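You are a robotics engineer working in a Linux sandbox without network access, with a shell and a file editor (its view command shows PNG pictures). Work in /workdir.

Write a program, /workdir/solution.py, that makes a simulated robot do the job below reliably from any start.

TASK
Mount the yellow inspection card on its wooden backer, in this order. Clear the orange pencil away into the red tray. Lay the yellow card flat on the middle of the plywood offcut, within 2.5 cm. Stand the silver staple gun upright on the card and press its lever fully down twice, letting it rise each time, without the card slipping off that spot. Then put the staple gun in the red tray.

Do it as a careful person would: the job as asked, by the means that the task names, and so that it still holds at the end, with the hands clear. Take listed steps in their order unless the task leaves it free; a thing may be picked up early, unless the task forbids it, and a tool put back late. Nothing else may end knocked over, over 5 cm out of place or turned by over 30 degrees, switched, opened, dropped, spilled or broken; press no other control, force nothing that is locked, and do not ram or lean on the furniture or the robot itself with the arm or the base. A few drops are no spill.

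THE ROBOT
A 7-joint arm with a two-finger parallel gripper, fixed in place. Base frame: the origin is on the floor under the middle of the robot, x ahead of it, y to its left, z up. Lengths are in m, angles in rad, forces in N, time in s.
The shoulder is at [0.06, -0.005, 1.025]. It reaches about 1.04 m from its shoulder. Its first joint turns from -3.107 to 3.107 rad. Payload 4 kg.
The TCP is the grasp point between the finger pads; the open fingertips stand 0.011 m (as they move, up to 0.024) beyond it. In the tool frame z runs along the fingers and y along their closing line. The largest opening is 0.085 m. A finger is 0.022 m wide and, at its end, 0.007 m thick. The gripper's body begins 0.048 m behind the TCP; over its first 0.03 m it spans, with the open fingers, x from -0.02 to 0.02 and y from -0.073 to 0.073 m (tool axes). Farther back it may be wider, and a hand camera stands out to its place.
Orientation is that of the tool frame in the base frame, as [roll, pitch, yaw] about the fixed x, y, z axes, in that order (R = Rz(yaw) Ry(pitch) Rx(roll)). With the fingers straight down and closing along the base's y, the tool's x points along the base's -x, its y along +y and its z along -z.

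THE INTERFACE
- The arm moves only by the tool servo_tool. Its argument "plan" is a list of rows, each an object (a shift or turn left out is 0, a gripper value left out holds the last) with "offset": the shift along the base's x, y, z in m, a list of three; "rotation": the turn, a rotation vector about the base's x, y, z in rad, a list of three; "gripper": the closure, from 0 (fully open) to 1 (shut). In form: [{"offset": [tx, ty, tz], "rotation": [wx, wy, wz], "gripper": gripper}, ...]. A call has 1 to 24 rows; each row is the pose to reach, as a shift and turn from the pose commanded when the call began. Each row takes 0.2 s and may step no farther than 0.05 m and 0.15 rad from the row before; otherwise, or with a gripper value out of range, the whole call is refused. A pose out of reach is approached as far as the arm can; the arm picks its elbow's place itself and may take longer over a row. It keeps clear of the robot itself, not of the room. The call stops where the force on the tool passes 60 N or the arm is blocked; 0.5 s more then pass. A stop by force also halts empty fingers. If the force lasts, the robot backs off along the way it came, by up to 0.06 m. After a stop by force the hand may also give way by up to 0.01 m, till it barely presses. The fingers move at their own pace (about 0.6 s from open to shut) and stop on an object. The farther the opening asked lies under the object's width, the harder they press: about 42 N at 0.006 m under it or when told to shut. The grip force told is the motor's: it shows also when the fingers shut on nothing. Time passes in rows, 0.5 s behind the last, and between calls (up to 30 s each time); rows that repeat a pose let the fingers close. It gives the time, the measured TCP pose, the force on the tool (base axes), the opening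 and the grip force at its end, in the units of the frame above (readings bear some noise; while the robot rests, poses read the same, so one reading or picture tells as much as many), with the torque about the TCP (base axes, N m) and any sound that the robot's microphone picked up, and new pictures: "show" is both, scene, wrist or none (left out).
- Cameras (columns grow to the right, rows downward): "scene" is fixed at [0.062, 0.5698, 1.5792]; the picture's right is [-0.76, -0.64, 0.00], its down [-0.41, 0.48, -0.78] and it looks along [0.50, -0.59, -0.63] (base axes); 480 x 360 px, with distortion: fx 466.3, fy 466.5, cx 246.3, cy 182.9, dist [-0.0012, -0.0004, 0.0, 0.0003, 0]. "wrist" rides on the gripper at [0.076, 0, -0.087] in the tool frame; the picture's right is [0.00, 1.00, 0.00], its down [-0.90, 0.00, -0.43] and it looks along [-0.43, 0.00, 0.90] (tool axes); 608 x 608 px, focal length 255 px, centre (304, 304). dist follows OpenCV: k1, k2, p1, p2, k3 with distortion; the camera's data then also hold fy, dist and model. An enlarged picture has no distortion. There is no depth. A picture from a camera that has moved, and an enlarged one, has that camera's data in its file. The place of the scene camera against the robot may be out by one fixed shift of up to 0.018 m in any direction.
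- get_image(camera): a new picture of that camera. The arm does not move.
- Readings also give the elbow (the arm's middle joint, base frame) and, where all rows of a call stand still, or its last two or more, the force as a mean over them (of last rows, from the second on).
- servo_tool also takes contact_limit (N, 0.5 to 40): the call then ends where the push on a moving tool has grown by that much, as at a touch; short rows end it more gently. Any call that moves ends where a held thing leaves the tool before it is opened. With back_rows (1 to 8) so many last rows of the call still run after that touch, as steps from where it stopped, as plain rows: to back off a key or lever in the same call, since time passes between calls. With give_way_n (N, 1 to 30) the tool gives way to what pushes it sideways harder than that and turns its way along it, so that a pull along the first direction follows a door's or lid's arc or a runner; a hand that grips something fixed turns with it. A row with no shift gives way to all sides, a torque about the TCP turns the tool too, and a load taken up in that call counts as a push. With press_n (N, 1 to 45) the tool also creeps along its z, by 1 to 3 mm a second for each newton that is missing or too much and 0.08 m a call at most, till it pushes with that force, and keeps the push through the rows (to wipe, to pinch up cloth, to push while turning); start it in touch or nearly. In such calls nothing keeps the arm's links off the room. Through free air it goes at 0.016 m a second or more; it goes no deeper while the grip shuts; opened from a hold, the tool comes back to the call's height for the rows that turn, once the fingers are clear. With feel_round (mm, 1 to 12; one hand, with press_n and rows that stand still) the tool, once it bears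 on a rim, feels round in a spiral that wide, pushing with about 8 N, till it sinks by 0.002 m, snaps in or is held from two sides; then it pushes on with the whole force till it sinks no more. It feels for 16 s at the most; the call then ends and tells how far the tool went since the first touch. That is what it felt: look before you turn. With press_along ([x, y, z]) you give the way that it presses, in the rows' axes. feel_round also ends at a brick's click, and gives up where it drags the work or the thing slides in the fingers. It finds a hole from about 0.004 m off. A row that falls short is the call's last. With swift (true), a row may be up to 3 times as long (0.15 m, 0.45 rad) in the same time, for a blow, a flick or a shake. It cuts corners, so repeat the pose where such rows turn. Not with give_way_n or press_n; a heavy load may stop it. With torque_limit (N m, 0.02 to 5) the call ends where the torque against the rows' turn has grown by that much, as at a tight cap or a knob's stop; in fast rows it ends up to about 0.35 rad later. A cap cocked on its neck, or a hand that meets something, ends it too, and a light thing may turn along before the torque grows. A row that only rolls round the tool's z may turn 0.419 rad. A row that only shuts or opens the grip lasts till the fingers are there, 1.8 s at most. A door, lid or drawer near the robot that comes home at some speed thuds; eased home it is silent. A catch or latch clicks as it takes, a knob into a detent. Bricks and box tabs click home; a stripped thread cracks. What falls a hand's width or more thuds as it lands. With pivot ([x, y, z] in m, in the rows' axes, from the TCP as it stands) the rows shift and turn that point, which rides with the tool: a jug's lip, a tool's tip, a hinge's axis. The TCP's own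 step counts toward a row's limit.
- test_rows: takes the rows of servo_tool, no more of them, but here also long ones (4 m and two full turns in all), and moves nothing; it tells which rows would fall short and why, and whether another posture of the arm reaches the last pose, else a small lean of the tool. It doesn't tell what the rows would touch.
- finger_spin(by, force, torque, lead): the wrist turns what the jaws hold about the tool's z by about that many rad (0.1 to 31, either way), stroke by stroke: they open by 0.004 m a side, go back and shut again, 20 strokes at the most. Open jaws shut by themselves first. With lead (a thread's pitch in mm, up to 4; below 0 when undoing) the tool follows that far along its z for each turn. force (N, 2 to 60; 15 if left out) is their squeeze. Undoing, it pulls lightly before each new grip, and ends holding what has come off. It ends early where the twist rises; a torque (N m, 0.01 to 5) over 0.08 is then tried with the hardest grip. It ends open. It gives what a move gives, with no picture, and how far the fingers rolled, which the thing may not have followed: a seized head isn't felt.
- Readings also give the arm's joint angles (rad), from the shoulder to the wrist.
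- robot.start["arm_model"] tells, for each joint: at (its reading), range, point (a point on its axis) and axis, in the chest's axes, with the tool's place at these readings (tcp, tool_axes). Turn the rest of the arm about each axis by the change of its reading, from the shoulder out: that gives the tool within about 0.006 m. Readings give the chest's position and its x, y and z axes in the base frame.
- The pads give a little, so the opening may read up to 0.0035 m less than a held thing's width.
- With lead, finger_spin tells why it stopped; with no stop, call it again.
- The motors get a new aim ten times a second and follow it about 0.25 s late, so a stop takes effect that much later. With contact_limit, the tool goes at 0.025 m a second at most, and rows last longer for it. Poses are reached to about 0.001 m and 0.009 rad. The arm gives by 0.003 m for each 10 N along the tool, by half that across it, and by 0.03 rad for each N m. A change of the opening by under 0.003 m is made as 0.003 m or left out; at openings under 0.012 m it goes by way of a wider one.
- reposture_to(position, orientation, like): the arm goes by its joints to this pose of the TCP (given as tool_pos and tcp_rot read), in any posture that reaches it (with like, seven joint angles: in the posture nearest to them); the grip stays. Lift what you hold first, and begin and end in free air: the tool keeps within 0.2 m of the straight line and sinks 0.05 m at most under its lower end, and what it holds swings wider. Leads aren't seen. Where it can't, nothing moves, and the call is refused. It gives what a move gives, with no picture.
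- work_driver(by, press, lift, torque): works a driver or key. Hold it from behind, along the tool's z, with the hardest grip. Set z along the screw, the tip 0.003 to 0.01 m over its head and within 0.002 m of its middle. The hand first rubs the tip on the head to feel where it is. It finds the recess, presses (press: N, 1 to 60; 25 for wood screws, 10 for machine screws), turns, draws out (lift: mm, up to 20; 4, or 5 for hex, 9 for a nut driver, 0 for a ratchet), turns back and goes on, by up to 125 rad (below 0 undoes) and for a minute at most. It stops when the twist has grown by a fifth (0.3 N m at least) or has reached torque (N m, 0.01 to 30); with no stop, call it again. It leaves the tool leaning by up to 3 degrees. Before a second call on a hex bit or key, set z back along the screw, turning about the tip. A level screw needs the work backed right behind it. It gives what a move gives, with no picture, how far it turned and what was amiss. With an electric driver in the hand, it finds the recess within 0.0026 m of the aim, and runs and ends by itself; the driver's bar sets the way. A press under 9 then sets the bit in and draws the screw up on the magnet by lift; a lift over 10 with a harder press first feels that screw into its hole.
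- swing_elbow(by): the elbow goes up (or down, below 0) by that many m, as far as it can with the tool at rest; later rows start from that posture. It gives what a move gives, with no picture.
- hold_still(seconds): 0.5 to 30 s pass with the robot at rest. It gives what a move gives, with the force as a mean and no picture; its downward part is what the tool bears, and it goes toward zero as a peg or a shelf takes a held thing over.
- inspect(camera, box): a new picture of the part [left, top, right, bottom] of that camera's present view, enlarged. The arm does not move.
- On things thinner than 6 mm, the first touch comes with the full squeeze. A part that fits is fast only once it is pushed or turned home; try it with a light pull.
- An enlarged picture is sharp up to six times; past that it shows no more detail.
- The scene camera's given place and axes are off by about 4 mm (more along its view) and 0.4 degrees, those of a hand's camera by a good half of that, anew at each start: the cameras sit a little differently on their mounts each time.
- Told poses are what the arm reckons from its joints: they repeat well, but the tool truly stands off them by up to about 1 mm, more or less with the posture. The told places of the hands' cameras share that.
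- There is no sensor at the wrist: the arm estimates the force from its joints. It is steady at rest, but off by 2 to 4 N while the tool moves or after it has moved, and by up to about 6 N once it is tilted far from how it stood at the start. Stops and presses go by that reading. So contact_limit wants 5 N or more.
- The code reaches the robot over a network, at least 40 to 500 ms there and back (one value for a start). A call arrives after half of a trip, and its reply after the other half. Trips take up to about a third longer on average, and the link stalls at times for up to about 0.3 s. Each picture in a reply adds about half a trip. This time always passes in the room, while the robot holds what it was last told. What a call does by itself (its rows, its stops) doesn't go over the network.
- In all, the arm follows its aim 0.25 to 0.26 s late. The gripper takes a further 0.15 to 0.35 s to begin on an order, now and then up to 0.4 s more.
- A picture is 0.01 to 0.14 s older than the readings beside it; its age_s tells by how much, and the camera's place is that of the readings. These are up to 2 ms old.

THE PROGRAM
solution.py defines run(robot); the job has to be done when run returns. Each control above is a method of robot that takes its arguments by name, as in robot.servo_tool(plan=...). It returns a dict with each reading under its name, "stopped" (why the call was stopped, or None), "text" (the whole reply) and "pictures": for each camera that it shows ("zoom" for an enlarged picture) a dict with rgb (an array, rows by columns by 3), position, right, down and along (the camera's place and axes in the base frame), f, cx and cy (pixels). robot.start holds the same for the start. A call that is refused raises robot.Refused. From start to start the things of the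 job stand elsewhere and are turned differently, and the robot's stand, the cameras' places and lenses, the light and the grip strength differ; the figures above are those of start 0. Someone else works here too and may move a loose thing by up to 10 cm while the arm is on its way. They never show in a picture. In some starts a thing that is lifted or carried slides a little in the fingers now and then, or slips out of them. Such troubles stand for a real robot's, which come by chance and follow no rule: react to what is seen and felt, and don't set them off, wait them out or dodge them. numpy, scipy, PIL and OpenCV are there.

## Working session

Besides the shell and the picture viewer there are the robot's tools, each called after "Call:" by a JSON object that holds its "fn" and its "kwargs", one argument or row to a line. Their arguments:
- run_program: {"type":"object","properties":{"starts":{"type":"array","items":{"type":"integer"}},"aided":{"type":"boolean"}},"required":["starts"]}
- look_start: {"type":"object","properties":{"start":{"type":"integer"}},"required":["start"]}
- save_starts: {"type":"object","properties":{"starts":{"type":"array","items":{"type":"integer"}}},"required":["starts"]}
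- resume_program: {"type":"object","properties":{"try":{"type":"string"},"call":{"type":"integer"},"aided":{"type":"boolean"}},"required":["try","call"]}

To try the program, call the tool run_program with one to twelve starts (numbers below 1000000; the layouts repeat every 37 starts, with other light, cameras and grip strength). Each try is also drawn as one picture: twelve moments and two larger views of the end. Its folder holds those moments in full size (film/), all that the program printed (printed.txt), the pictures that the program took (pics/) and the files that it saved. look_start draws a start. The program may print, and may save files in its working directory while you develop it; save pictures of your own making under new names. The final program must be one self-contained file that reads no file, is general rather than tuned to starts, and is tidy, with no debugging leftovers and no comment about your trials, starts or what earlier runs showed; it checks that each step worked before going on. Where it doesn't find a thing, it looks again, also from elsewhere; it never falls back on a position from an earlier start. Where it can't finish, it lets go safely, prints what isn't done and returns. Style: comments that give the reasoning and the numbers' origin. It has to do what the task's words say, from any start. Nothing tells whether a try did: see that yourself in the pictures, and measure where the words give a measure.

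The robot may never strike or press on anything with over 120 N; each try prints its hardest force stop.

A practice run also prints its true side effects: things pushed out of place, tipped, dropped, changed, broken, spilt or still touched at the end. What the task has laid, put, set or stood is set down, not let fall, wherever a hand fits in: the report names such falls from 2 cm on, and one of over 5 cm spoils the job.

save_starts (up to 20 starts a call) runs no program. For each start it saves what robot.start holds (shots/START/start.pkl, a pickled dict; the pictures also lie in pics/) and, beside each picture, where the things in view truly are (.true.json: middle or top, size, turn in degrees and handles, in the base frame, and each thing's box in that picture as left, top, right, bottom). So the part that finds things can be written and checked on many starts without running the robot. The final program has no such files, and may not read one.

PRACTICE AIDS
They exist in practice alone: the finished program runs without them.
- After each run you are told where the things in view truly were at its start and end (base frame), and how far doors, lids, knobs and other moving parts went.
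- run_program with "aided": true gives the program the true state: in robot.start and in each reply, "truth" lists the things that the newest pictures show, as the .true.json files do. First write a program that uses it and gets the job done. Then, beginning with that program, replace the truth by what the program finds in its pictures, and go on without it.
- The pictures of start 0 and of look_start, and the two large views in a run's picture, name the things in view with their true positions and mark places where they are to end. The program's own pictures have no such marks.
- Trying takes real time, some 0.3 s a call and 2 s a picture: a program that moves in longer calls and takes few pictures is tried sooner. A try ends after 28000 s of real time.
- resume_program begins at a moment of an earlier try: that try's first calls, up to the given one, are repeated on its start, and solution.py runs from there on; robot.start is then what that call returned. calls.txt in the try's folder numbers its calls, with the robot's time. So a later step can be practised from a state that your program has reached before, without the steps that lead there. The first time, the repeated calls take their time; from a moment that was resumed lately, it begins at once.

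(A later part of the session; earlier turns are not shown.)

View /tmp/end4.png

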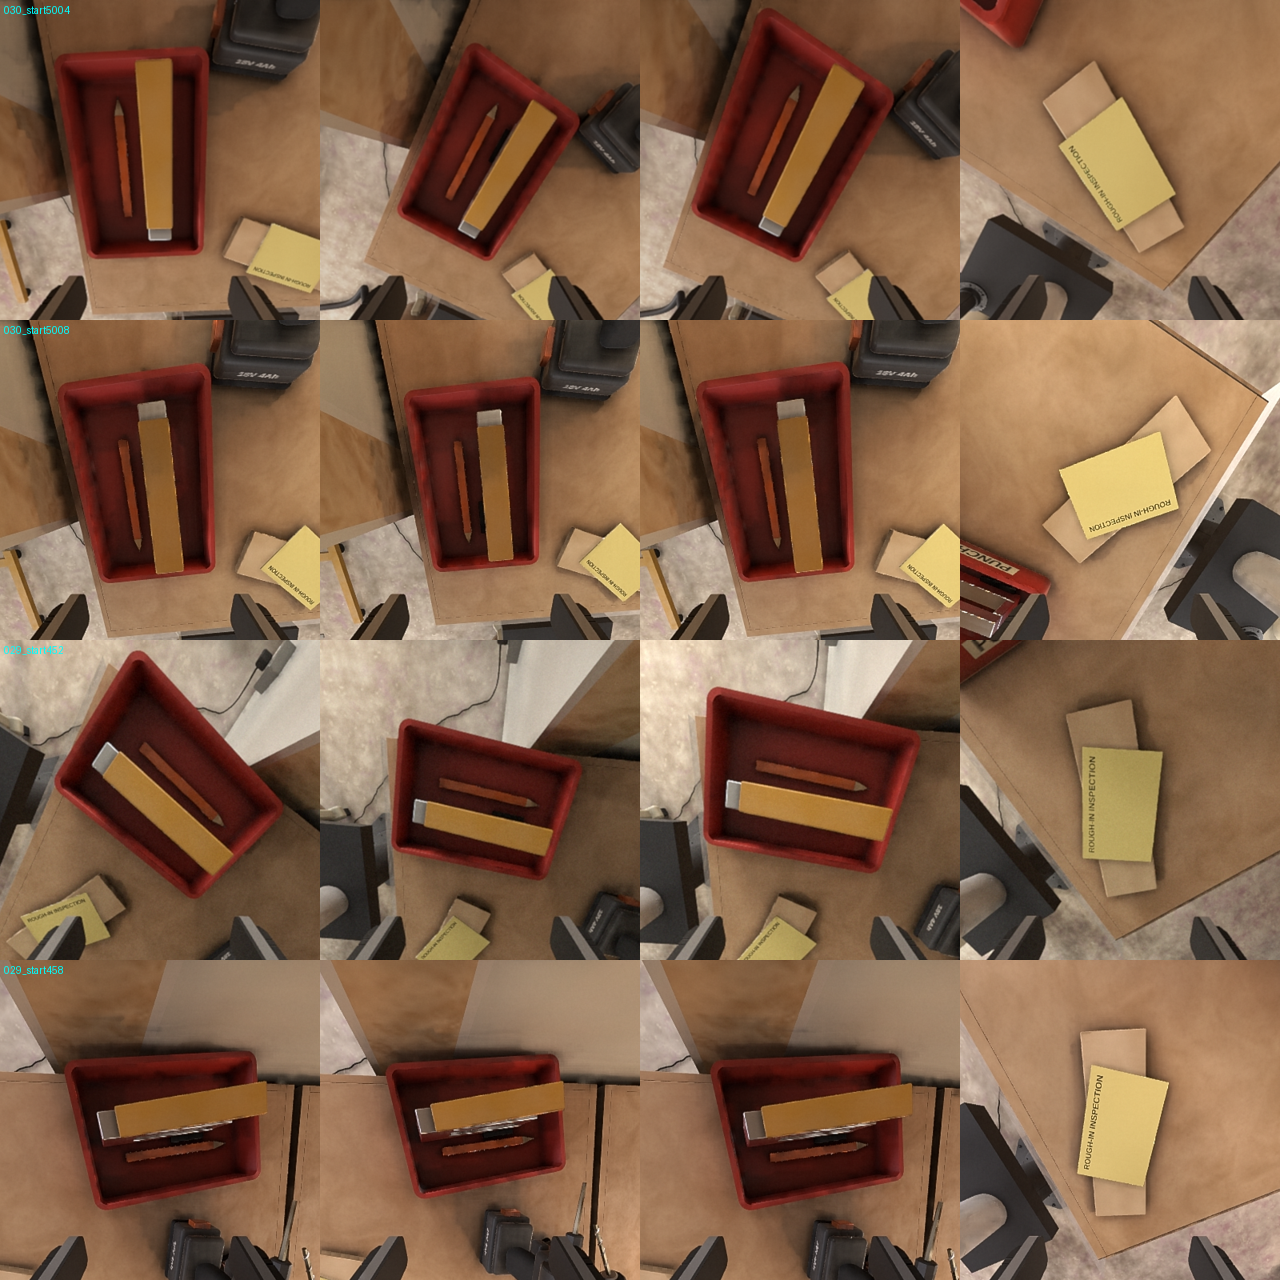

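Call:
{"fn": "run_program", "kwargs": {
  "starts": [5012,5013,5014,5015,5016,5017,5018,5019,5020,5021,5022,5023]
}}

```text
start 5012: the program ran to its end; ended at 419 s after 208 calls; force stops 0; side effects: none; picture: runs/031_start5012/film.png
truly, at the start (base frame, m): carpenter pencil middle [0.47, 0.019, 0.902], turned -90.0 degrees; punch list tray top [0.481, 0.336, 0.884], turned 1.0 degrees; inspection placard middle [0.754, -0.098, 0.881], turned 0.0 degrees; plywood offcut middle [0.47, 0.031, 0.889], turned -112.0 degrees; staple gun middle [0.62, 0.126, 0.93], turned -88.0 degrees; staple gun lever middle [0.62, 0.136, 1.003], turned to -0.0 degrees (shut 0.0, open 17.0)
truly, at the end (base frame, m): carpenter pencil middle [0.493, 0.363, 0.888], turned 1.0 degrees; punch list tray top [0.481, 0.336, 0.884], turned 1.0 degrees; inspection placard middle [0.472, 0.03, 0.899], turned 53.0 degrees; plywood offcut middle [0.472, 0.031, 0.889], turned -113.0 degrees; staple gun middle [0.482, 0.307, 0.934], turned 1.0 degrees; staple gun lever middle [0.472, 0.307, 1.007], turned to -0.0 degrees (shut 0.0, open 17.0); punch list tray middle [0.481, 0.336, 0.91], turned 1.0 degrees; impact driver direction switch middle [0.794, 0.099, 1.126], turned to 0.0 degrees (shut 0.0, open 50.0); impact driver middle [0.798, 0.12, 1.028], turned 80.0 degrees; impact driver trigger middle [0.806, 0.166, 1.029], slid to -0.0 (shut 0.0, open 0.008); impact driver chuck middle [0.809, 0.184, 1.088], turned to -0.0 degrees (shut 0.0, open 360.0); battery pack middle [0.8, 0.133, 0.909], turned 80.0 degrees
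truly, parts that move: staple gun lever turns from 0 (shut) to 17 (open) degrees: -0 at the start, -0 to 17 on the way, -0 at the end; impact driver direction switch turns from 0 (shut) to 50 (open) degrees: 0 at the start, 0 to 0 on the way, 0 at the end; impact driver chuck turns from 0 (shut) to 360 (open) degrees: -0 at the start, -0 to -0 on the way, -0 at the end; impact driver trigger slides from 0 (shut) to 8 (open) mm: -0 at the start, -0 to -0 on the way, -0 at the end; cordless drill chuck turns from 0 (shut) to 360 (open) degrees: 0 at the start, 0 to 0 on the way, 0 at the end; battery pack release button turns from 0 (shut) to 14 (open) degrees: -0 at the start, -0 to -0 on the way, -0 at the end; cordless drill direction switch turns from 0 (shut) to 50 (open) degrees: -0 at the start, -0 to -0 on the way, -0 at the end; cordless drill trigger slides from 0 (shut) to 8 (open) mm: -0 at the start, -0 to -0 on the way, -0 at the end
Done.

start 5013: the program ran to its end; ended at 465 s after 215 calls; force stops 0; side effects: none; picture: runs/031_start5013/film.png
truly, at the start (base frame, m): carpenter pencil middle [0.42, -0.031, 0.902], turned -90.0 degrees; punch list tray top [0.487, 0.282, 0.884], turned -175.0 degrees; inspection placard middle [0.749, -0.149, 0.881], turned 0.0 degrees; plywood offcut middle [0.42, -0.019, 0.889], turned -112.0 degrees; staple gun middle [0.6, -0.055, 0.93], turned 67.0 degrees; staple gun lever middle [0.596, -0.064, 1.003], turned to -0.0 degrees (shut 0.0, open 17.0)
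truly, at the end (base frame, m): carpenter pencil middle [0.488, 0.311, 0.888], turned 5.0 degrees; punch list tray top [0.487, 0.282, 0.884], turned -175.0 degrees; inspection placard middle [0.423, -0.017, 0.899], turned 47.0 degrees; plywood offcut middle [0.422, -0.019, 0.889], turned -112.0 degrees; staple gun middle [0.49, 0.252, 0.934], turned -175.0 degrees; staple gun lever middle [0.5, 0.253, 1.007], turned to -0.0 degrees (shut 0.0, open 17.0); impact driver direction switch middle [0.744, 0.049, 1.126], turned to 0.0 degrees (shut 0.0, open 50.0); impact driver middle [0.748, 0.07, 1.028], turned 80.0 degrees; punch list tray middle [0.487, 0.282, 0.91], turned -175.0 degrees; impact driver chuck middle [0.759, 0.134, 1.088], turned to -0.0 degrees (shut 0.0, open 360.0); battery pack middle [0.75, 0.083, 0.909], turned 80.0 degrees
truly, parts that move: staple gun lever turns from 0 (shut) to 17 (open) degrees: -0 at the start, -0 to 17 on the way, -0 at the end; impact driver direction switch turns from 0 (shut) to 50 (open) degrees: 0 at the start, 0 to 0 on the way, 0 at the end; impact driver chuck turns from 0 (shut) to 360 (open) degrees: -0 at the start, -0 to -0 on the way, -0 at the end; cordless drill chuck turns from 0 (shut) to 360 (open) degrees: 0 at the start, 0 to 0 on the way, 0 at the end; impact driver trigger slides from 0 (shut) to 8 (open) mm: -0 at the start, -0 to -0 on the way, -0 at the end; cordless drill direction switch turns from 0 (shut) to 50 (open) degrees: -0 at the start, -0 to -0 on the way, -0 at the end; battery pack release button turns from 0 (shut) to 14 (open) degrees: -0 at the start, -0 to -0 on the way, -0 at the end; cordless drill trigger slides from 0 (shut) to 8 (open) mm: -0 at the start, -0 to -0 on the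 way, -0 at the end
Done.

start 5014: the program ran to its end; ended at 404 s after 195 calls; force stops 0; side effects: none; picture: runs/031_start5014/film.png
truly, at the start (base frame, m): carpenter pencil middle [0.47, -0.081, 0.902], turned -90.0 degrees; punch list tray top [0.64, 0.2, 0.884], turned 0.0 degrees; inspection placard middle [0.77, -0.187, 0.881], turned 0.0 degrees; plywood offcut middle [0.47, -0.069, 0.889], turned -112.0 degrees; staple gun middle [0.657, -0.036, 0.93], turned -87.0 degrees; staple gun lever middle [0.656, -0.026, 1.003], turned to -0.0 degrees (shut 0.0, open 17.0)
truly, at the end (base frame, m): carpenter pencil middle [0.653, 0.229, 0.888], turned 0.0 degrees; punch list tray top [0.64, 0.2, 0.884], turned 0.0 degrees; inspection placard middle [0.48, -0.067, 0.899], turned 47.0 degrees; plywood offcut middle [0.472, -0.069, 0.889], turned -113.0 degrees; staple gun middle [0.641, 0.179, 0.934], turned 0.0 degrees; staple gun lever middle [0.631, 0.179, 1.007], turned to -0.0 degrees (shut 0.0, open 17.0); impact driver direction switch middle [0.794, -0.001, 1.126], turned to 0.0 degrees (shut 0.0, open 50.0); punch list tray middle [0.64, 0.2, 0.91], turned 0.0 degrees; impact driver middle [0.798, 0.02, 1.028], turned 80.0 degrees; impact driver trigger middle [0.806, 0.066, 1.029], slid to -0.0 (shut 0.0, open 0.008); impact driver chuck middle [0.809, 0.084, 1.088], turned to -0.0 degrees (shut 0.0, open 360.0); battery pack middle [0.8, 0.033, 0.909], turned 80.0 degrees; battery pack release button middle [0.81, 0.092, 0.921], turned to -0.0 degrees (shut 0.0, open 14.0); cordless drill chuck middle [0.872, 0.021, 1.088], turned to 0.0 degrees (shut 0.0, open 360.0)
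truly, parts that move: staple gun lever turns from 0 (shut) to 17 (open) degrees: -0 at the start, -0 to 17 on the way, -0 at the end; impact driver direction switch turns from 0 (shut) to 50 (open) degrees: 0 at the start, 0 to 0 on the way, 0 at the end; impact driver chuck turns from 0 (shut) to 360 (open) degrees: -0 at the start, -0 to -0 on the way, -0 at the end; impact driver trigger slides from 0 (shut) to 8 (open) mm: -0 at the start, -0 to -0 on the way, -0 at the end; cordless drill chuck turns from 0 (shut) to 360 (open) degrees: 0 at the start, 0 to 0 on the way, 0 at the end; battery pack release button turns from 0 (shut) to 14 (open) degrees: -0 at the start, -0 to -0 on the way, -0 at the end; cordless drill direction switch turns from 0 (shut) to 50 (open) degrees: -0 at the start, -0 to -0 on the way, -0 at the end; battery pack release button turns from 0 (shut) to 14 (open) degrees: -0 at the start, -0 to -0 on the way, -0 at the end
Done.

start 5015: the program ran to its end; ended at 393 s after 212 calls; force stops 0; side effects: none; picture: runs/031_start5015/film.png
truly, at the start (base frame, m): carpenter pencil middle [0.47, -0.031, 0.902], turned -90.0 degrees; punch list tray top [0.535, 0.268, 0.884], turned 168.0 degrees; inspection placard middle [0.817, -0.155, 0.881], turned 0.0 degrees; plywood offcut middle [0.47, -0.019, 0.889], turned -112.0 degrees; staple gun middle [0.626, -0.017, 0.93], turned -86.0 degrees; staple gun lever middle [0.625, -0.007, 1.003], turned to -0.0 degrees (shut 0.0, open 17.0); punch list tray middle [0.535, 0.268, 0.91], turned 168.0 degrees
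truly, at the end (base frame, m): carpenter pencil middle [0.546, 0.297, 0.888], turned -12.0 degrees; punch list tray top [0.535, 0.268, 0.884], turned 168.0 degrees; inspection placard middle [0.474, -0.018, 0.899], turned 53.0 degrees; plywood offcut middle [0.472, -0.019, 0.889], turned -113.0 degrees; staple gun middle [0.531, 0.248, 0.934], turned -12.0 degrees; staple gun lever middle [0.521, 0.25, 1.007], turned to -0.0 degrees (shut 0.0, open 17.0); punch list tray middle [0.535, 0.268, 0.91], turned 168.0 degrees; impact driver direction switch middle [0.794, 0.049, 1.126], turned to 0.0 degrees (shut 0.0, open 50.0); impact driver middle [0.798, 0.07, 1.028], turned 80.0 degrees; impact driver chuck middle [0.809, 0.134, 1.088], turned to -0.0 degrees (shut 0.0, open 360.0); battery pack middle [0.8, 0.083, 0.909], turned 80.0 degrees
truly, parts that move: staple gun lever turns from 0 (shut) to 17 (open) degrees: -0 at the start, -0 to 17 on the way, -0 at the end; impact driver direction switch turns from 0 (shut) to 50 (open) degrees: 0 at the start, 0 to 0 on the way, 0 at the end; impact driver chuck turns from 0 (shut) to 360 (open) degrees: -0 at the start, -0 to -0 on the way, -0 at the end; cordless drill direction switch turns from 0 (shut) to 50 (open) degrees: -0 at the start, -0 to -0 on the way, -0 at the end; cordless drill chuck turns from 0 (shut) to 360 (open) degrees: 0 at the start, 0 to 0 on the way, 0 at the end; impact driver trigger slides from 0 (shut) to 8 (open) mm: -0 at the start, -0 to -0 on the way, -0 at the end; cordless drill trigger slides from 0 (shut) to 8 (open) mm: -0 at the start, -0 to -0 on the way, -0 at the end; battery pack release button turns from 0 (shut) to 14 (open) degrees: -0 at the start, -0 to -0 on the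 way, -0 at the end
Done.

start 5016: the program ran to its end; ended at 523 s after 226 calls; force stops 0; side effects: none; picture: runs/031_start5016/film.png
truly, at the start (base frame, m): carpenter pencil middle [0.469, 0.08, 0.902], turned 180.0 degrees; punch list tray top [0.75, -0.09, 0.884], turned -90.0 degrees; inspection placard middle [0.361, -0.384, 0.881], turned -90.0 degrees; plywood offcut middle [0.481, 0.08, 0.889], turned 158.0 degrees; staple gun middle [0.53, -0.09, 0.93], turned 180.0 degrees; staple gun lever middle [0.54, -0.09, 1.003], turned to -0.0 degrees (shut 0.0, open 17.0); impact driver direction switch middle [0.549, -0.244, 1.126], turned to 0.0 degrees (shut 0.0, open 50.0); cordless drill direction switch middle [0.467, -0.36, 1.126], turned to -0.0 degrees (shut 0.0, open 50.0); cordless drill middle [0.488, -0.352, 1.028], turned 20.0 degrees; impact driver middle [0.57, -0.248, 1.028], turned -10.0 degrees; cordless drill chuck middle [0.571, -0.322, 1.088], turned to 0.0 degrees (shut 0.0, open 360.0); impact driver chuck middle [0.634, -0.259, 1.088], turned to -0.0 degrees (shut 0.0, open 360.0); impact driver trigger middle [0.616, -0.256, 1.029], slid to -0.0 (shut 0.0, open 0.008); battery pack middle [0.499, -0.348, 0.909], turned 20.0 degrees; battery pack middle [0.583, -0.25, 0.909], turned -10.0 degrees; battery pack release button middle [0.642, -0.261, 0.921], turned to -0.0 degrees (shut 0.0, open 14.0)
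truly, at the end (base frame, m): carpenter pencil middle [0.785, -0.077, 0.888], turned 90.0 degrees; punch list tray top [0.75, -0.09, 0.884], turned -90.0 degrees; inspection placard middle [0.484, 0.079, 0.899], turned -29.0 degrees; plywood offcut middle [0.483, 0.08, 0.889], turned 158.0 degrees; staple gun middle [0.732, -0.089, 0.934], turned 90.0 degrees; staple gun lever middle [0.731, -0.099, 1.007], turned to -0.0 degrees (shut 0.0, open 17.0); impact driver direction switch middle [0.549, -0.244, 1.126], turned to 0.0 degrees (shut 0.0, open 50.0); impact driver middle [0.57, -0.248, 1.028], turned -10.0 degrees; impact driver trigger middle [0.616, -0.256, 1.029], slid to -0.0 (shut 0.0, open 0.008); punch list tray middle [0.75, -0.09, 0.91], turned -90.0 degrees; impact driver chuck middle [0.634, -0.259, 1.088], turned to -0.0 degrees (shut 0.0, open 360.0)
truly, parts that move: staple gun lever turns from 0 (shut) to 17 (open) degrees: -0 at the start, -0 to 17 on the way, -0 at the end; impact driver direction switch turns from 0 (shut) to 50 (open) degrees: 0 at the start, 0 to 0 on the way, 0 at the end; cordless drill direction switch turns from 0 (shut) to 50 (open) degrees: -0 at the start, -0 to -0 on the way, -0 at the end; cordless drill chuck turns from 0 (shut) to 360 (open) degrees: 0 at the start, 0 to 0 on the way, 0 at the end; impact driver chuck turns from 0 (shut) to 360 (open) degrees: -0 at the start, -0 to -0 on the way, -0 at the end; impact driver trigger slides from 0 (shut) to 8 (open) mm: -0 at the start, -0 to -0 on the way, -0 at the end; battery pack release button turns from 0 (shut) to 14 (open) degrees: -0 at the start, -0 to -0 on the way, -0 at the end; cordless drill trigger slides from 0 (shut) to 8 (open) mm: -0 at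 the start, -0 to -0 on the way, -0 at the end
Done.

start 5017: the program ran to its end; ended at 449 s after 211 calls; force stops 0; side effects: none; picture: runs/031_start5017/film.png
truly, at the start (base frame, m): carpenter pencil middle [0.42, -0.031, 0.902], turned -90.0 degrees; punch list tray top [0.581, 0.273, 0.884], turned -174.0 degrees; inspection placard middle [0.736, -0.136, 0.881], turned 0.0 degrees; plywood offcut middle [0.42, -0.019, 0.889], turned -112.0 degrees; staple gun middle [0.592, 0.011, 0.93], turned 88.0 degrees; staple gun lever middle [0.592, 0.001, 1.003], turned to -0.0 degrees (shut 0.0, open 17.0)
truly, at the end (base frame, m): punch list tray top [0.581, 0.273, 0.884], turned -174.0 degrees; inspection placard middle [0.423, -0.019, 0.899], turned 46.0 degrees; plywood offcut middle [0.422, -0.019, 0.889], turned -112.0 degrees; staple gun middle [0.579, 0.283, 0.934], turned -174.0 degrees; staple gun lever middle [0.589, 0.284, 1.007], turned to -0.0 degrees (shut 0.0, open 17.0); impact driver direction switch middle [0.744, 0.049, 1.126], turned to 0.0 degrees (shut 0.0, open 50.0); impact driver middle [0.748, 0.07, 1.028], turned 80.0 degrees; impact driver chuck middle [0.759, 0.134, 1.088], turned to -0.0 degrees (shut 0.0, open 360.0); battery pack middle [0.75, 0.083, 0.909], turned 80.0 degrees; punch list tray middle [0.581, 0.273, 0.91], turned -174.0 degrees
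truly, parts that move: staple gun lever turns from 0 (shut) to 17 (open) degrees: -0 at the start, -0 to 17 on the way, -0 at the end; impact driver direction switch turns from 0 (shut) to 50 (open) degrees: 0 at the start, 0 to 0 on the way, 0 at the end; impact driver chuck turns from 0 (shut) to 360 (open) degrees: -0 at the start, -0 to -0 on the way, -0 at the end; cordless drill chuck turns from 0 (shut) to 360 (open) degrees: 0 at the start, 0 to 0 on the way, 0 at the end; impact driver trigger slides from 0 (shut) to 8 (open) mm: -0 at the start, -0 to -0 on the way, -0 at the end; cordless drill direction switch turns from 0 (shut) to 50 (open) degrees: -0 at the start, -0 to -0 on the way, -0 at the end; battery pack release button turns from 0 (shut) to 14 (open) degrees: -0 at the start, -0 to -0 on the way, -0 at the end; cordless drill trigger slides from 0 (shut) to 8 (open) mm: -0 at the start, -0 to -0 on the way, -0 at the end
Done.

start 5018: the program ran to its end; ended at 448 s after 218 calls; force stops 0; side effects: none; picture: runs/031_start5018/film.png
truly, at the start (base frame, m): carpenter pencil middle [0.47, -0.081, 0.902], turned -90.0 degrees; punch list tray top [0.709, 0.241, 0.884], turned 179.0 degrees; inspection placard middle [0.81, -0.196, 0.881], turned 0.0 degrees; plywood offcut middle [0.47, -0.069, 0.889], turned -112.0 degrees; staple gun middle [0.621, -0.038, 0.93], turned 103.0 degrees; staple gun lever middle [0.623, -0.048, 1.003], turned to -0.0 degrees (shut 0.0, open 17.0); pipe wrench middle [0.545, 0.569, 1.095], turned -32.0 degrees
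truly, at the end (base frame, m): carpenter pencil middle [0.721, 0.211, 0.888], turned -2.0 degrees; punch list tray top [0.71, 0.241, 0.884], turned 179.0 degrees; inspection placard middle [0.472, -0.069, 0.899], turned 47.0 degrees; plywood offcut middle [0.472, -0.069, 0.889], turned -112.0 degrees; staple gun middle [0.724, 0.255, 0.934], turned -1.0 degrees; staple gun lever middle [0.714, 0.255, 1.007], turned to -0.0 degrees (shut 0.0, open 17.0); impact driver direction switch middle [0.794, -0.001, 1.126], turned to 0.0 degrees (shut 0.0, open 50.0); impact driver middle [0.798, 0.02, 1.028], turned 80.0 degrees; impact driver chuck middle [0.809, 0.084, 1.088], turned to -0.0 degrees (shut 0.0, open 360.0); battery pack middle [0.8, 0.033, 0.909], turned 80.0 degrees
truly, parts that move: staple gun lever turns from 0 (shut) to 17 (open) degrees: -0 at the start, -0 to 17 on the way, -0 at the end; impact driver direction switch turns from 0 (shut) to 50 (open) degrees: 0 at the start, 0 to 0 on the way, 0 at the end; impact driver chuck turns from 0 (shut) to 360 (open) degrees: -0 at the start, -0 to -0 on the way, -0 at the end; cordless drill direction switch turns from 0 (shut) to 50 (open) degrees: -0 at the start, -0 to -0 on the way, -0 at the end; cordless drill chuck turns from 0 (shut) to 360 (open) degrees: 0 at the start, 0 to 0 on the way, 0 at the end; cordless drill trigger slides from 0 (shut) to 8 (open) mm: -0 at the start, -0 to -0 on the way, -0 at the end; battery pack release button turns from 0 (shut) to 14 (open) degrees: -0 at the start, -0 to -0 on the way, -0 at the end; impact driver trigger slides from 0 (shut) to 8 (open) mm: -0 at the start, -0 to -0 on the way, -0 at the end
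Done.

start 5019: the program ran to its end; ended at 373 s after 188 calls; force stops 0; side effects: none; picture: runs/031_start5019/film.png
truly, at the start (base frame, m): carpenter pencil middle [0.47, -0.031, 0.902], turned -90.0 degrees; punch list tray top [0.574, 0.237, 0.884], turned 0.0 degrees; inspection placard middle [0.781, -0.145, 0.881], turned 0.0 degrees; plywood offcut middle [0.47, -0.019, 0.889], turned -112.0 degrees; staple gun middle [0.613, -0.002, 0.93], turned -81.0 degrees; staple gun lever middle [0.611, 0.008, 1.003], turned to -0.0 degrees (shut 0.0, open 17.0); punch list tray middle [0.574, 0.237, 0.91], turned 0.0 degrees; impact driver direction switch middle [0.794, 0.049, 1.126], turned to 0.0 degrees (shut 0.0, open 50.0)
truly, at the end (base frame, m): carpenter pencil middle [0.562, 0.266, 0.888], turned 180.0 degrees; punch list tray top [0.574, 0.237, 0.884], turned 0.0 degrees; inspection placard middle [0.478, -0.018, 0.899], turned 54.0 degrees; plywood offcut middle [0.472, -0.019, 0.889], turned -112.0 degrees; staple gun middle [0.571, 0.216, 0.934], turned 0.0 degrees; staple gun lever middle [0.561, 0.216, 1.007], turned to -0.0 degrees (shut 0.0, open 17.0); punch list tray middle [0.574, 0.237, 0.91], turned 0.0 degrees; impact driver direction switch middle [0.794, 0.049, 1.126], turned to 0.0 degrees (shut 0.0, open 50.0); impact driver middle [0.798, 0.07, 1.028], turned 80.0 degrees; impact driver chuck middle [0.809, 0.134, 1.088], turned to -0.0 degrees (shut 0.0, open 360.0); battery pack middle [0.8, 0.083, 0.909], turned 80.0 degrees; cordless drill chuck middle [0.872, 0.071, 1.088], turned to 0.0 degrees (shut 0.0, open 360.0); cordless drill trigger middle [0.887, 0.031, 1.029], slid to -0.0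 (shut 0.0, open 0.008)
truly, parts that move: staple gun lever turns from 0 (shut) to 17 (open) degrees: -0 at the start, -0 to 17 on the way, -0 at the end; impact driver direction switch turns from 0 (shut) to 50 (open) degrees: 0 at the start, 0 to 0 on the way, 0 at the end; impact driver chuck turns from 0 (shut) to 360 (open) degrees: -0 at the start, -0 to -0 on the way, -0 at the end; cordless drill direction switch turns from 0 (shut) to 50 (open) degrees: -0 at the start, -0 to -0 on the way, -0 at the end; cordless drill chuck turns from 0 (shut) to 360 (open) degrees: 0 at the start, 0 to 0 on the way, 0 at the end; cordless drill trigger slides from 0 (shut) to 8 (open) mm: -0 at the start, -0 to -0 on the way, -0 at the end; battery pack release button turns from 0 (shut) to 14 (open) degrees: -0 at the start, -0 to -0 on the way, -0 at the end; impact driver trigger slides from 0 (shut) to 8 (open) mm: -0 at the start, -0 to -0 on the way, -0 at the end
Done.

start 5020: the program ran to its end; ended at 403 s after 199 calls; force stops 0; side effects: none; picture: runs/031_start5020/film.png
truly, at the start (base frame, m): carpenter pencil middle [0.42, -0.031, 0.902], turned -90.0 degrees; punch list tray top [0.592, 0.28, 0.884], turned -15.0 degrees; inspection placard middle [0.707, -0.083, 0.881], turned 0.0 degrees; plywood offcut middle [0.42, -0.019, 0.889], turned -112.0 degrees; staple gun middle [0.59, 0.03, 0.93], turned -90.0 degrees; staple gun lever middle [0.59, 0.04, 1.003], turned to -0.0 degrees (shut 0.0, open 17.0); punch list tray middle [0.592, 0.28, 0.91], turned -15.0 degrees; impact driver direction switch middle [0.744, 0.049, 1.126], turned to 0.0 degrees (shut 0.0, open 50.0); impact driver chuck middle [0.759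, 0.134, 1.088], turned to -0.0 degrees (shut 0.0, open 360.0)
truly, at the end (base frame, m): carpenter pencil middle [0.596, 0.249, 0.888], turned -15.0 degrees; inspection placard middle [0.427, -0.016, 0.899], turned 53.0 degrees; plywood offcut middle [0.422, -0.019, 0.889], turned -112.0 degrees; staple gun middle [0.606, 0.287, 0.934], turned -15.0 degrees; staple gun lever middle [0.596, 0.289, 1.007], turned to -0.0 degrees (shut 0.0, open 17.0); impact driver direction switch middle [0.744, 0.049, 1.126], turned to 0.0 degrees (shut 0.0, open 50.0); impact driver middle [0.748, 0.07, 1.028], turned 80.0 degrees; impact driver trigger middle [0.756, 0.116, 1.029], slid to -0.0 (shut 0.0, open 0.008); impact driver chuck middle [0.759, 0.134, 1.088], turned to -0.0 degrees (shut 0.0, open 360.0); battery pack middle [0.75, 0.083, 0.909], turned 80.0 degrees; punch list tray middle [0.592, 0.28, 0.91], turned -15.0 degrees
truly, parts that move: staple gun lever turns from 0 (shut) to 17 (open) degrees: -0 at the start, -0 to 17 on the way, -0 at the end; impact driver direction switch turns from 0 (shut) to 50 (open) degrees: 0 at the start, 0 to 0 on the way, 0 at the end; impact driver chuck turns from 0 (shut) to 360 (open) degrees: -0 at the start, -0 to -0 on the way, -0 at the end; impact driver trigger slides from 0 (shut) to 8 (open) mm: -0 at the start, -0 to -0 on the way, -0 at the end; cordless drill chuck turns from 0 (shut) to 360 (open) degrees: 0 at the start, 0 to 0 on the way, 0 at the end; cordless drill direction switch turns from 0 (shut) to 50 (open) degrees: -0 at the start, -0 to -0 on the way, -0 at the end; cordless drill trigger slides from 0 (shut) to 8 (open) mm: -0 at the start, -0 to -0 on the way, -0 at the end; battery pack release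 button turns from 0 (shut) to 14 (open) degrees: -0 at the start, -0 to -0 on the way, -0 at the end
Done.

start 5021: the program ran to its end; ended at 411 s after 210 calls; force stops 0; side effects: none; picture: runs/031_start5021/film.png
truly, at the start (base frame, m): carpenter pencil middle [0.42, 0.019, 0.902], turned -90.0 degrees; punch list tray top [0.513, 0.306, 0.884], turned -175.0 degrees; inspection placard middle [0.775, -0.107, 0.881], turned 0.0 degrees; plywood offcut middle [0.42, 0.031, 0.889], turned -112.0 degrees; staple gun middle [0.59, 0.08, 0.93], turned -90.0 degrees; staple gun lever middle [0.59, 0.09, 1.003], turned to -0.0 degrees (shut 0.0, open 17.0)
truly, at the end (base frame, m): carpenter pencil middle [0.522, 0.335, 0.888], turned 5.0 degrees; punch list tray top [0.513, 0.306, 0.884], turned -175.0 degrees; inspection placard middle [0.423, 0.03, 0.899], turned 60.0 degrees; plywood offcut middle [0.422, 0.031, 0.889], turned -113.0 degrees; staple gun middle [0.512, 0.285, 0.934], turned 5.0 degrees; staple gun lever middle [0.502, 0.284, 1.007], turned to -0.0 degrees (shut 0.0, open 17.0); punch list tray middle [0.513, 0.306, 0.91], turned -175.0 degrees; impact driver direction switch middle [0.744, 0.099, 1.126], turned to 0.0 degrees (shut 0.0, open 50.0); impact driver middle [0.748, 0.12, 1.028], turned 80.0 degrees; impact driver trigger middle [0.756, 0.166, 1.029], slid to -0.0 (shut 0.0, open 0.008); impact driver chuck middle [0.759, 0.184, 1.088], turned to -0.0 degrees (shut 0.0, open 360.0); battery pack middle [0.75, 0.133, 0.909], turned 80.0 degrees; battery pack release button middle [0.76, 0.192, 0.921], turned to -0.0 degrees (shut 0.0, open 14.0); cordless drill chuck middle [0.822, 0.121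, 1.088], turned to 0.0 degrees (shut 0.0, open 360.0)
truly, parts that move: staple gun lever turns from 0 (shut) to 17 (open) degrees: -0 at the start, -0 to 17 on the way, -0 at the end; impact driver direction switch turns from 0 (shut) to 50 (open) degrees: 0 at the start, 0 to 0 on the way, 0 at the end; impact driver chuck turns from 0 (shut) to 360 (open) degrees: -0 at the start, -0 to -0 on the way, -0 at the end; impact driver trigger slides from 0 (shut) to 8 (open) mm: -0 at the start, -0 to -0 on the way, -0 at the end; cordless drill chuck turns from 0 (shut) to 360 (open) degrees: 0 at the start, 0 to 0 on the way, 0 at the end; cordless drill direction switch turns from 0 (shut) to 50 (open) degrees: -0 at the start, -0 to -0 on the way, -0 at the end; battery pack release button turns from 0 (shut) to 14 (open) degrees: -0 at the start, -0 to -0 on the way, -0 at the end; cordless drill trigger slides from 0 (shut) to 8 (open) mm: -0 at the start, -0 to -0 on the way, -0 at the end
Done.

start 5022: the program ran to its end; ended at 364 s after 190 calls; force stops 0; side effects: none; picture: runs/031_start5022/film.png
truly, at the start (base frame, m): carpenter pencil middle [0.47, -0.081, 0.902], turned -90.0 degrees; punch list tray top [0.576, 0.193, 0.884], turned 180.0 degrees; inspection placard middle [0.639, -0.196, 0.881], turned 0.0 degrees; plywood offcut middle [0.47, -0.069, 0.889], turned -112.0 degrees; staple gun middle [0.64, -0.02, 0.93], turned -90.0 degrees; staple gun lever middle [0.64, -0.01, 1.003], turned to -0.0 degrees (shut 0.0, open 17.0)
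truly, at the end (base frame, m): carpenter pencil middle [0.588, 0.222, 0.888], turned 0.0 degrees; punch list tray top [0.576, 0.193, 0.884], turned 180.0 degrees; inspection placard middle [0.48, -0.066, 0.899], turned 47.0 degrees; plywood offcut middle [0.472, -0.069, 0.889], turned -113.0 degrees; staple gun middle [0.575, 0.172, 0.934], turned 0.0 degrees; staple gun lever middle [0.565, 0.172, 1.007], turned to -0.0 degrees (shut 0.0, open 17.0); punch list tray middle [0.576, 0.193, 0.91], turned 180.0 degrees; impact driver direction switch middle [0.794, -0.001, 1.126], turned to 0.0 degrees (shut 0.0, open 50.0); impact driver middle [0.798, 0.02, 1.028], turned 80.0 degrees; impact driver trigger middle [0.806, 0.066, 1.029], slid to -0.0 (shut 0.0, open 0.008); impact driver chuck middle [0.809, 0.084, 1.088], turned to -0.0 degrees (shut 0.0, open 360.0); battery pack middle [0.8, 0.033, 0.909], turned 80.0 degrees; battery pack release button middle [0.81, 0.092, 0.921], turned to -0.0 degrees (shut 0.0, open 14.0); cordless drill chuck middle [0.872, 0.021, 1.088], turned to 0.0 degrees (shut 0.0, open 360.0)
truly, parts that move: staple gun lever turns from 0 (shut) to 17 (open) degrees: -0 at the start, -0 to 17 on the way, -0 at the end; impact driver direction switch turns from 0 (shut) to 50 (open) degrees: 0 at the start, 0 to 0 on the way, 0 at the end; impact driver chuck turns from 0 (shut) to 360 (open) degrees: -0 at the start, -0 to -0 on the way, -0 at the end; impact driver trigger slides from 0 (shut) to 8 (open) mm: -0 at the start, -0 to -0 on the way, -0 at the end; cordless drill chuck turns from 0 (shut) to 360 (open) degrees: 0 at the start, 0 to 0 on the way, 0 at the end; cordless drill direction switch turns from 0 (shut) to 50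 (open) degrees: -0 at the start, -0 to -0 on the way, -0 at the end; battery pack release button turns from 0 (shut) to 14 (open) degrees: -0 at the start, -0 to -0 on the way, -0 at the end; battery pack release button turns from 0 (shut) to 14 (open) degrees: -0 at the start, -0 to -0 on the way, -0 at the end
Done.

start 5023: the program ran to its end; ended at 412 s after 203 calls; force stops 0; side effects: none; picture: runs/031_start5023/film.png
truly, at the start (base frame, m): carpenter pencil middle [0.42, -0.031, 0.902], turned -90.0 degrees; punch list tray top [0.513, 0.258, 0.884], turned -165.0 degrees; inspection placard middle [0.818, -0.138, 0.881], turned 0.0 degrees; plywood offcut middle [0.42, -0.019, 0.889], turned -112.0 degrees; staple gun middle [0.579, -0.124, 0.93], turned -94.0 degrees; staple gun lever middle [0.58, -0.114, 1.003], turned to -0.0 degrees (shut 0.0, open 17.0); punch list tray middle [0.513, 0.258, 0.91], turned -165.0 degrees; impact driver direction switch middle [0.744, 0.049, 1.126], turned to 0.0 degrees (shut 0.0, open 50.0); impact driver chuck middle [0.759, 0.134, 1.088], turned to -0.0 degrees (shut 0.0, open 360.0); impact driver middle [0.748, 0.07, 1.028], turned 80.0 degrees
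truly, at the end (base frame, m): carpenter pencil middle [0.516, 0.29, 0.888], turned 15.0 degrees; punch list tray top [0.513, 0.258, 0.884], turned -165.0 degrees; inspection placard middle [0.429, -0.015, 0.899], turned 46.0 degrees; plywood offcut middle [0.422, -0.019, 0.889], turned -113.0 degrees; staple gun middle [0.516, 0.237, 0.934], turned 15.0 degrees; staple gun lever middle [0.506, 0.235, 1.007], turned to -0.0 degrees (shut 0.0, open 17.0); punch list tray middle [0.513, 0.258, 0.91], turned -165.0 degrees; impact driver direction switch middle [0.744, 0.049, 1.126], turned to 0.0 degrees (shut 0.0, open 50.0); impact driver middle [0.748, 0.07, 1.028], turned 80.0 degrees; impact driver chuck middle [0.759, 0.134, 1.088], turned to -0.0 degrees (shut 0.0, open 360.0); battery pack middle [0.75, 0.083, 0.909], turned 80.0 degrees
truly, parts that move: staple gun lever turns from 0 (shut) to 17 (open) degrees: -0 at the start, -0 to 17 on the way, -0 at the end; impact driver direction switch turns from 0 (shut) to 50 (open) degrees: 0 at the start, 0 to 0 on the way, 0 at the end; impact driver chuck turns from 0 (shut) to 360 (open) degrees: -0 at the start, -0 to -0 on the way, -0 at the end; impact driver trigger slides from 0 (shut) to 8 (open) mm: -0 at the start, -0 to -0 on the way, -0 at the end; cordless drill chuck turns from 0 (shut) to 360 (open) degrees: 0 at the start, 0 to 0 on the way, 0 at the end; cordless drill direction switch turns from 0 (shut) to 50 (open) degrees: -0 at the start, -0 to -0 on the way, -0 at the end; cordless drill trigger slides from 0 (shut) to 8 (open) mm: -0 at the start, -0 to -0 on the way, -0 at the end; battery pack release button turns from 0 (shut) to 14 (open) degrees: -0 at the start, -0 to -0 on the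 way, -0 at the end
Done.
```

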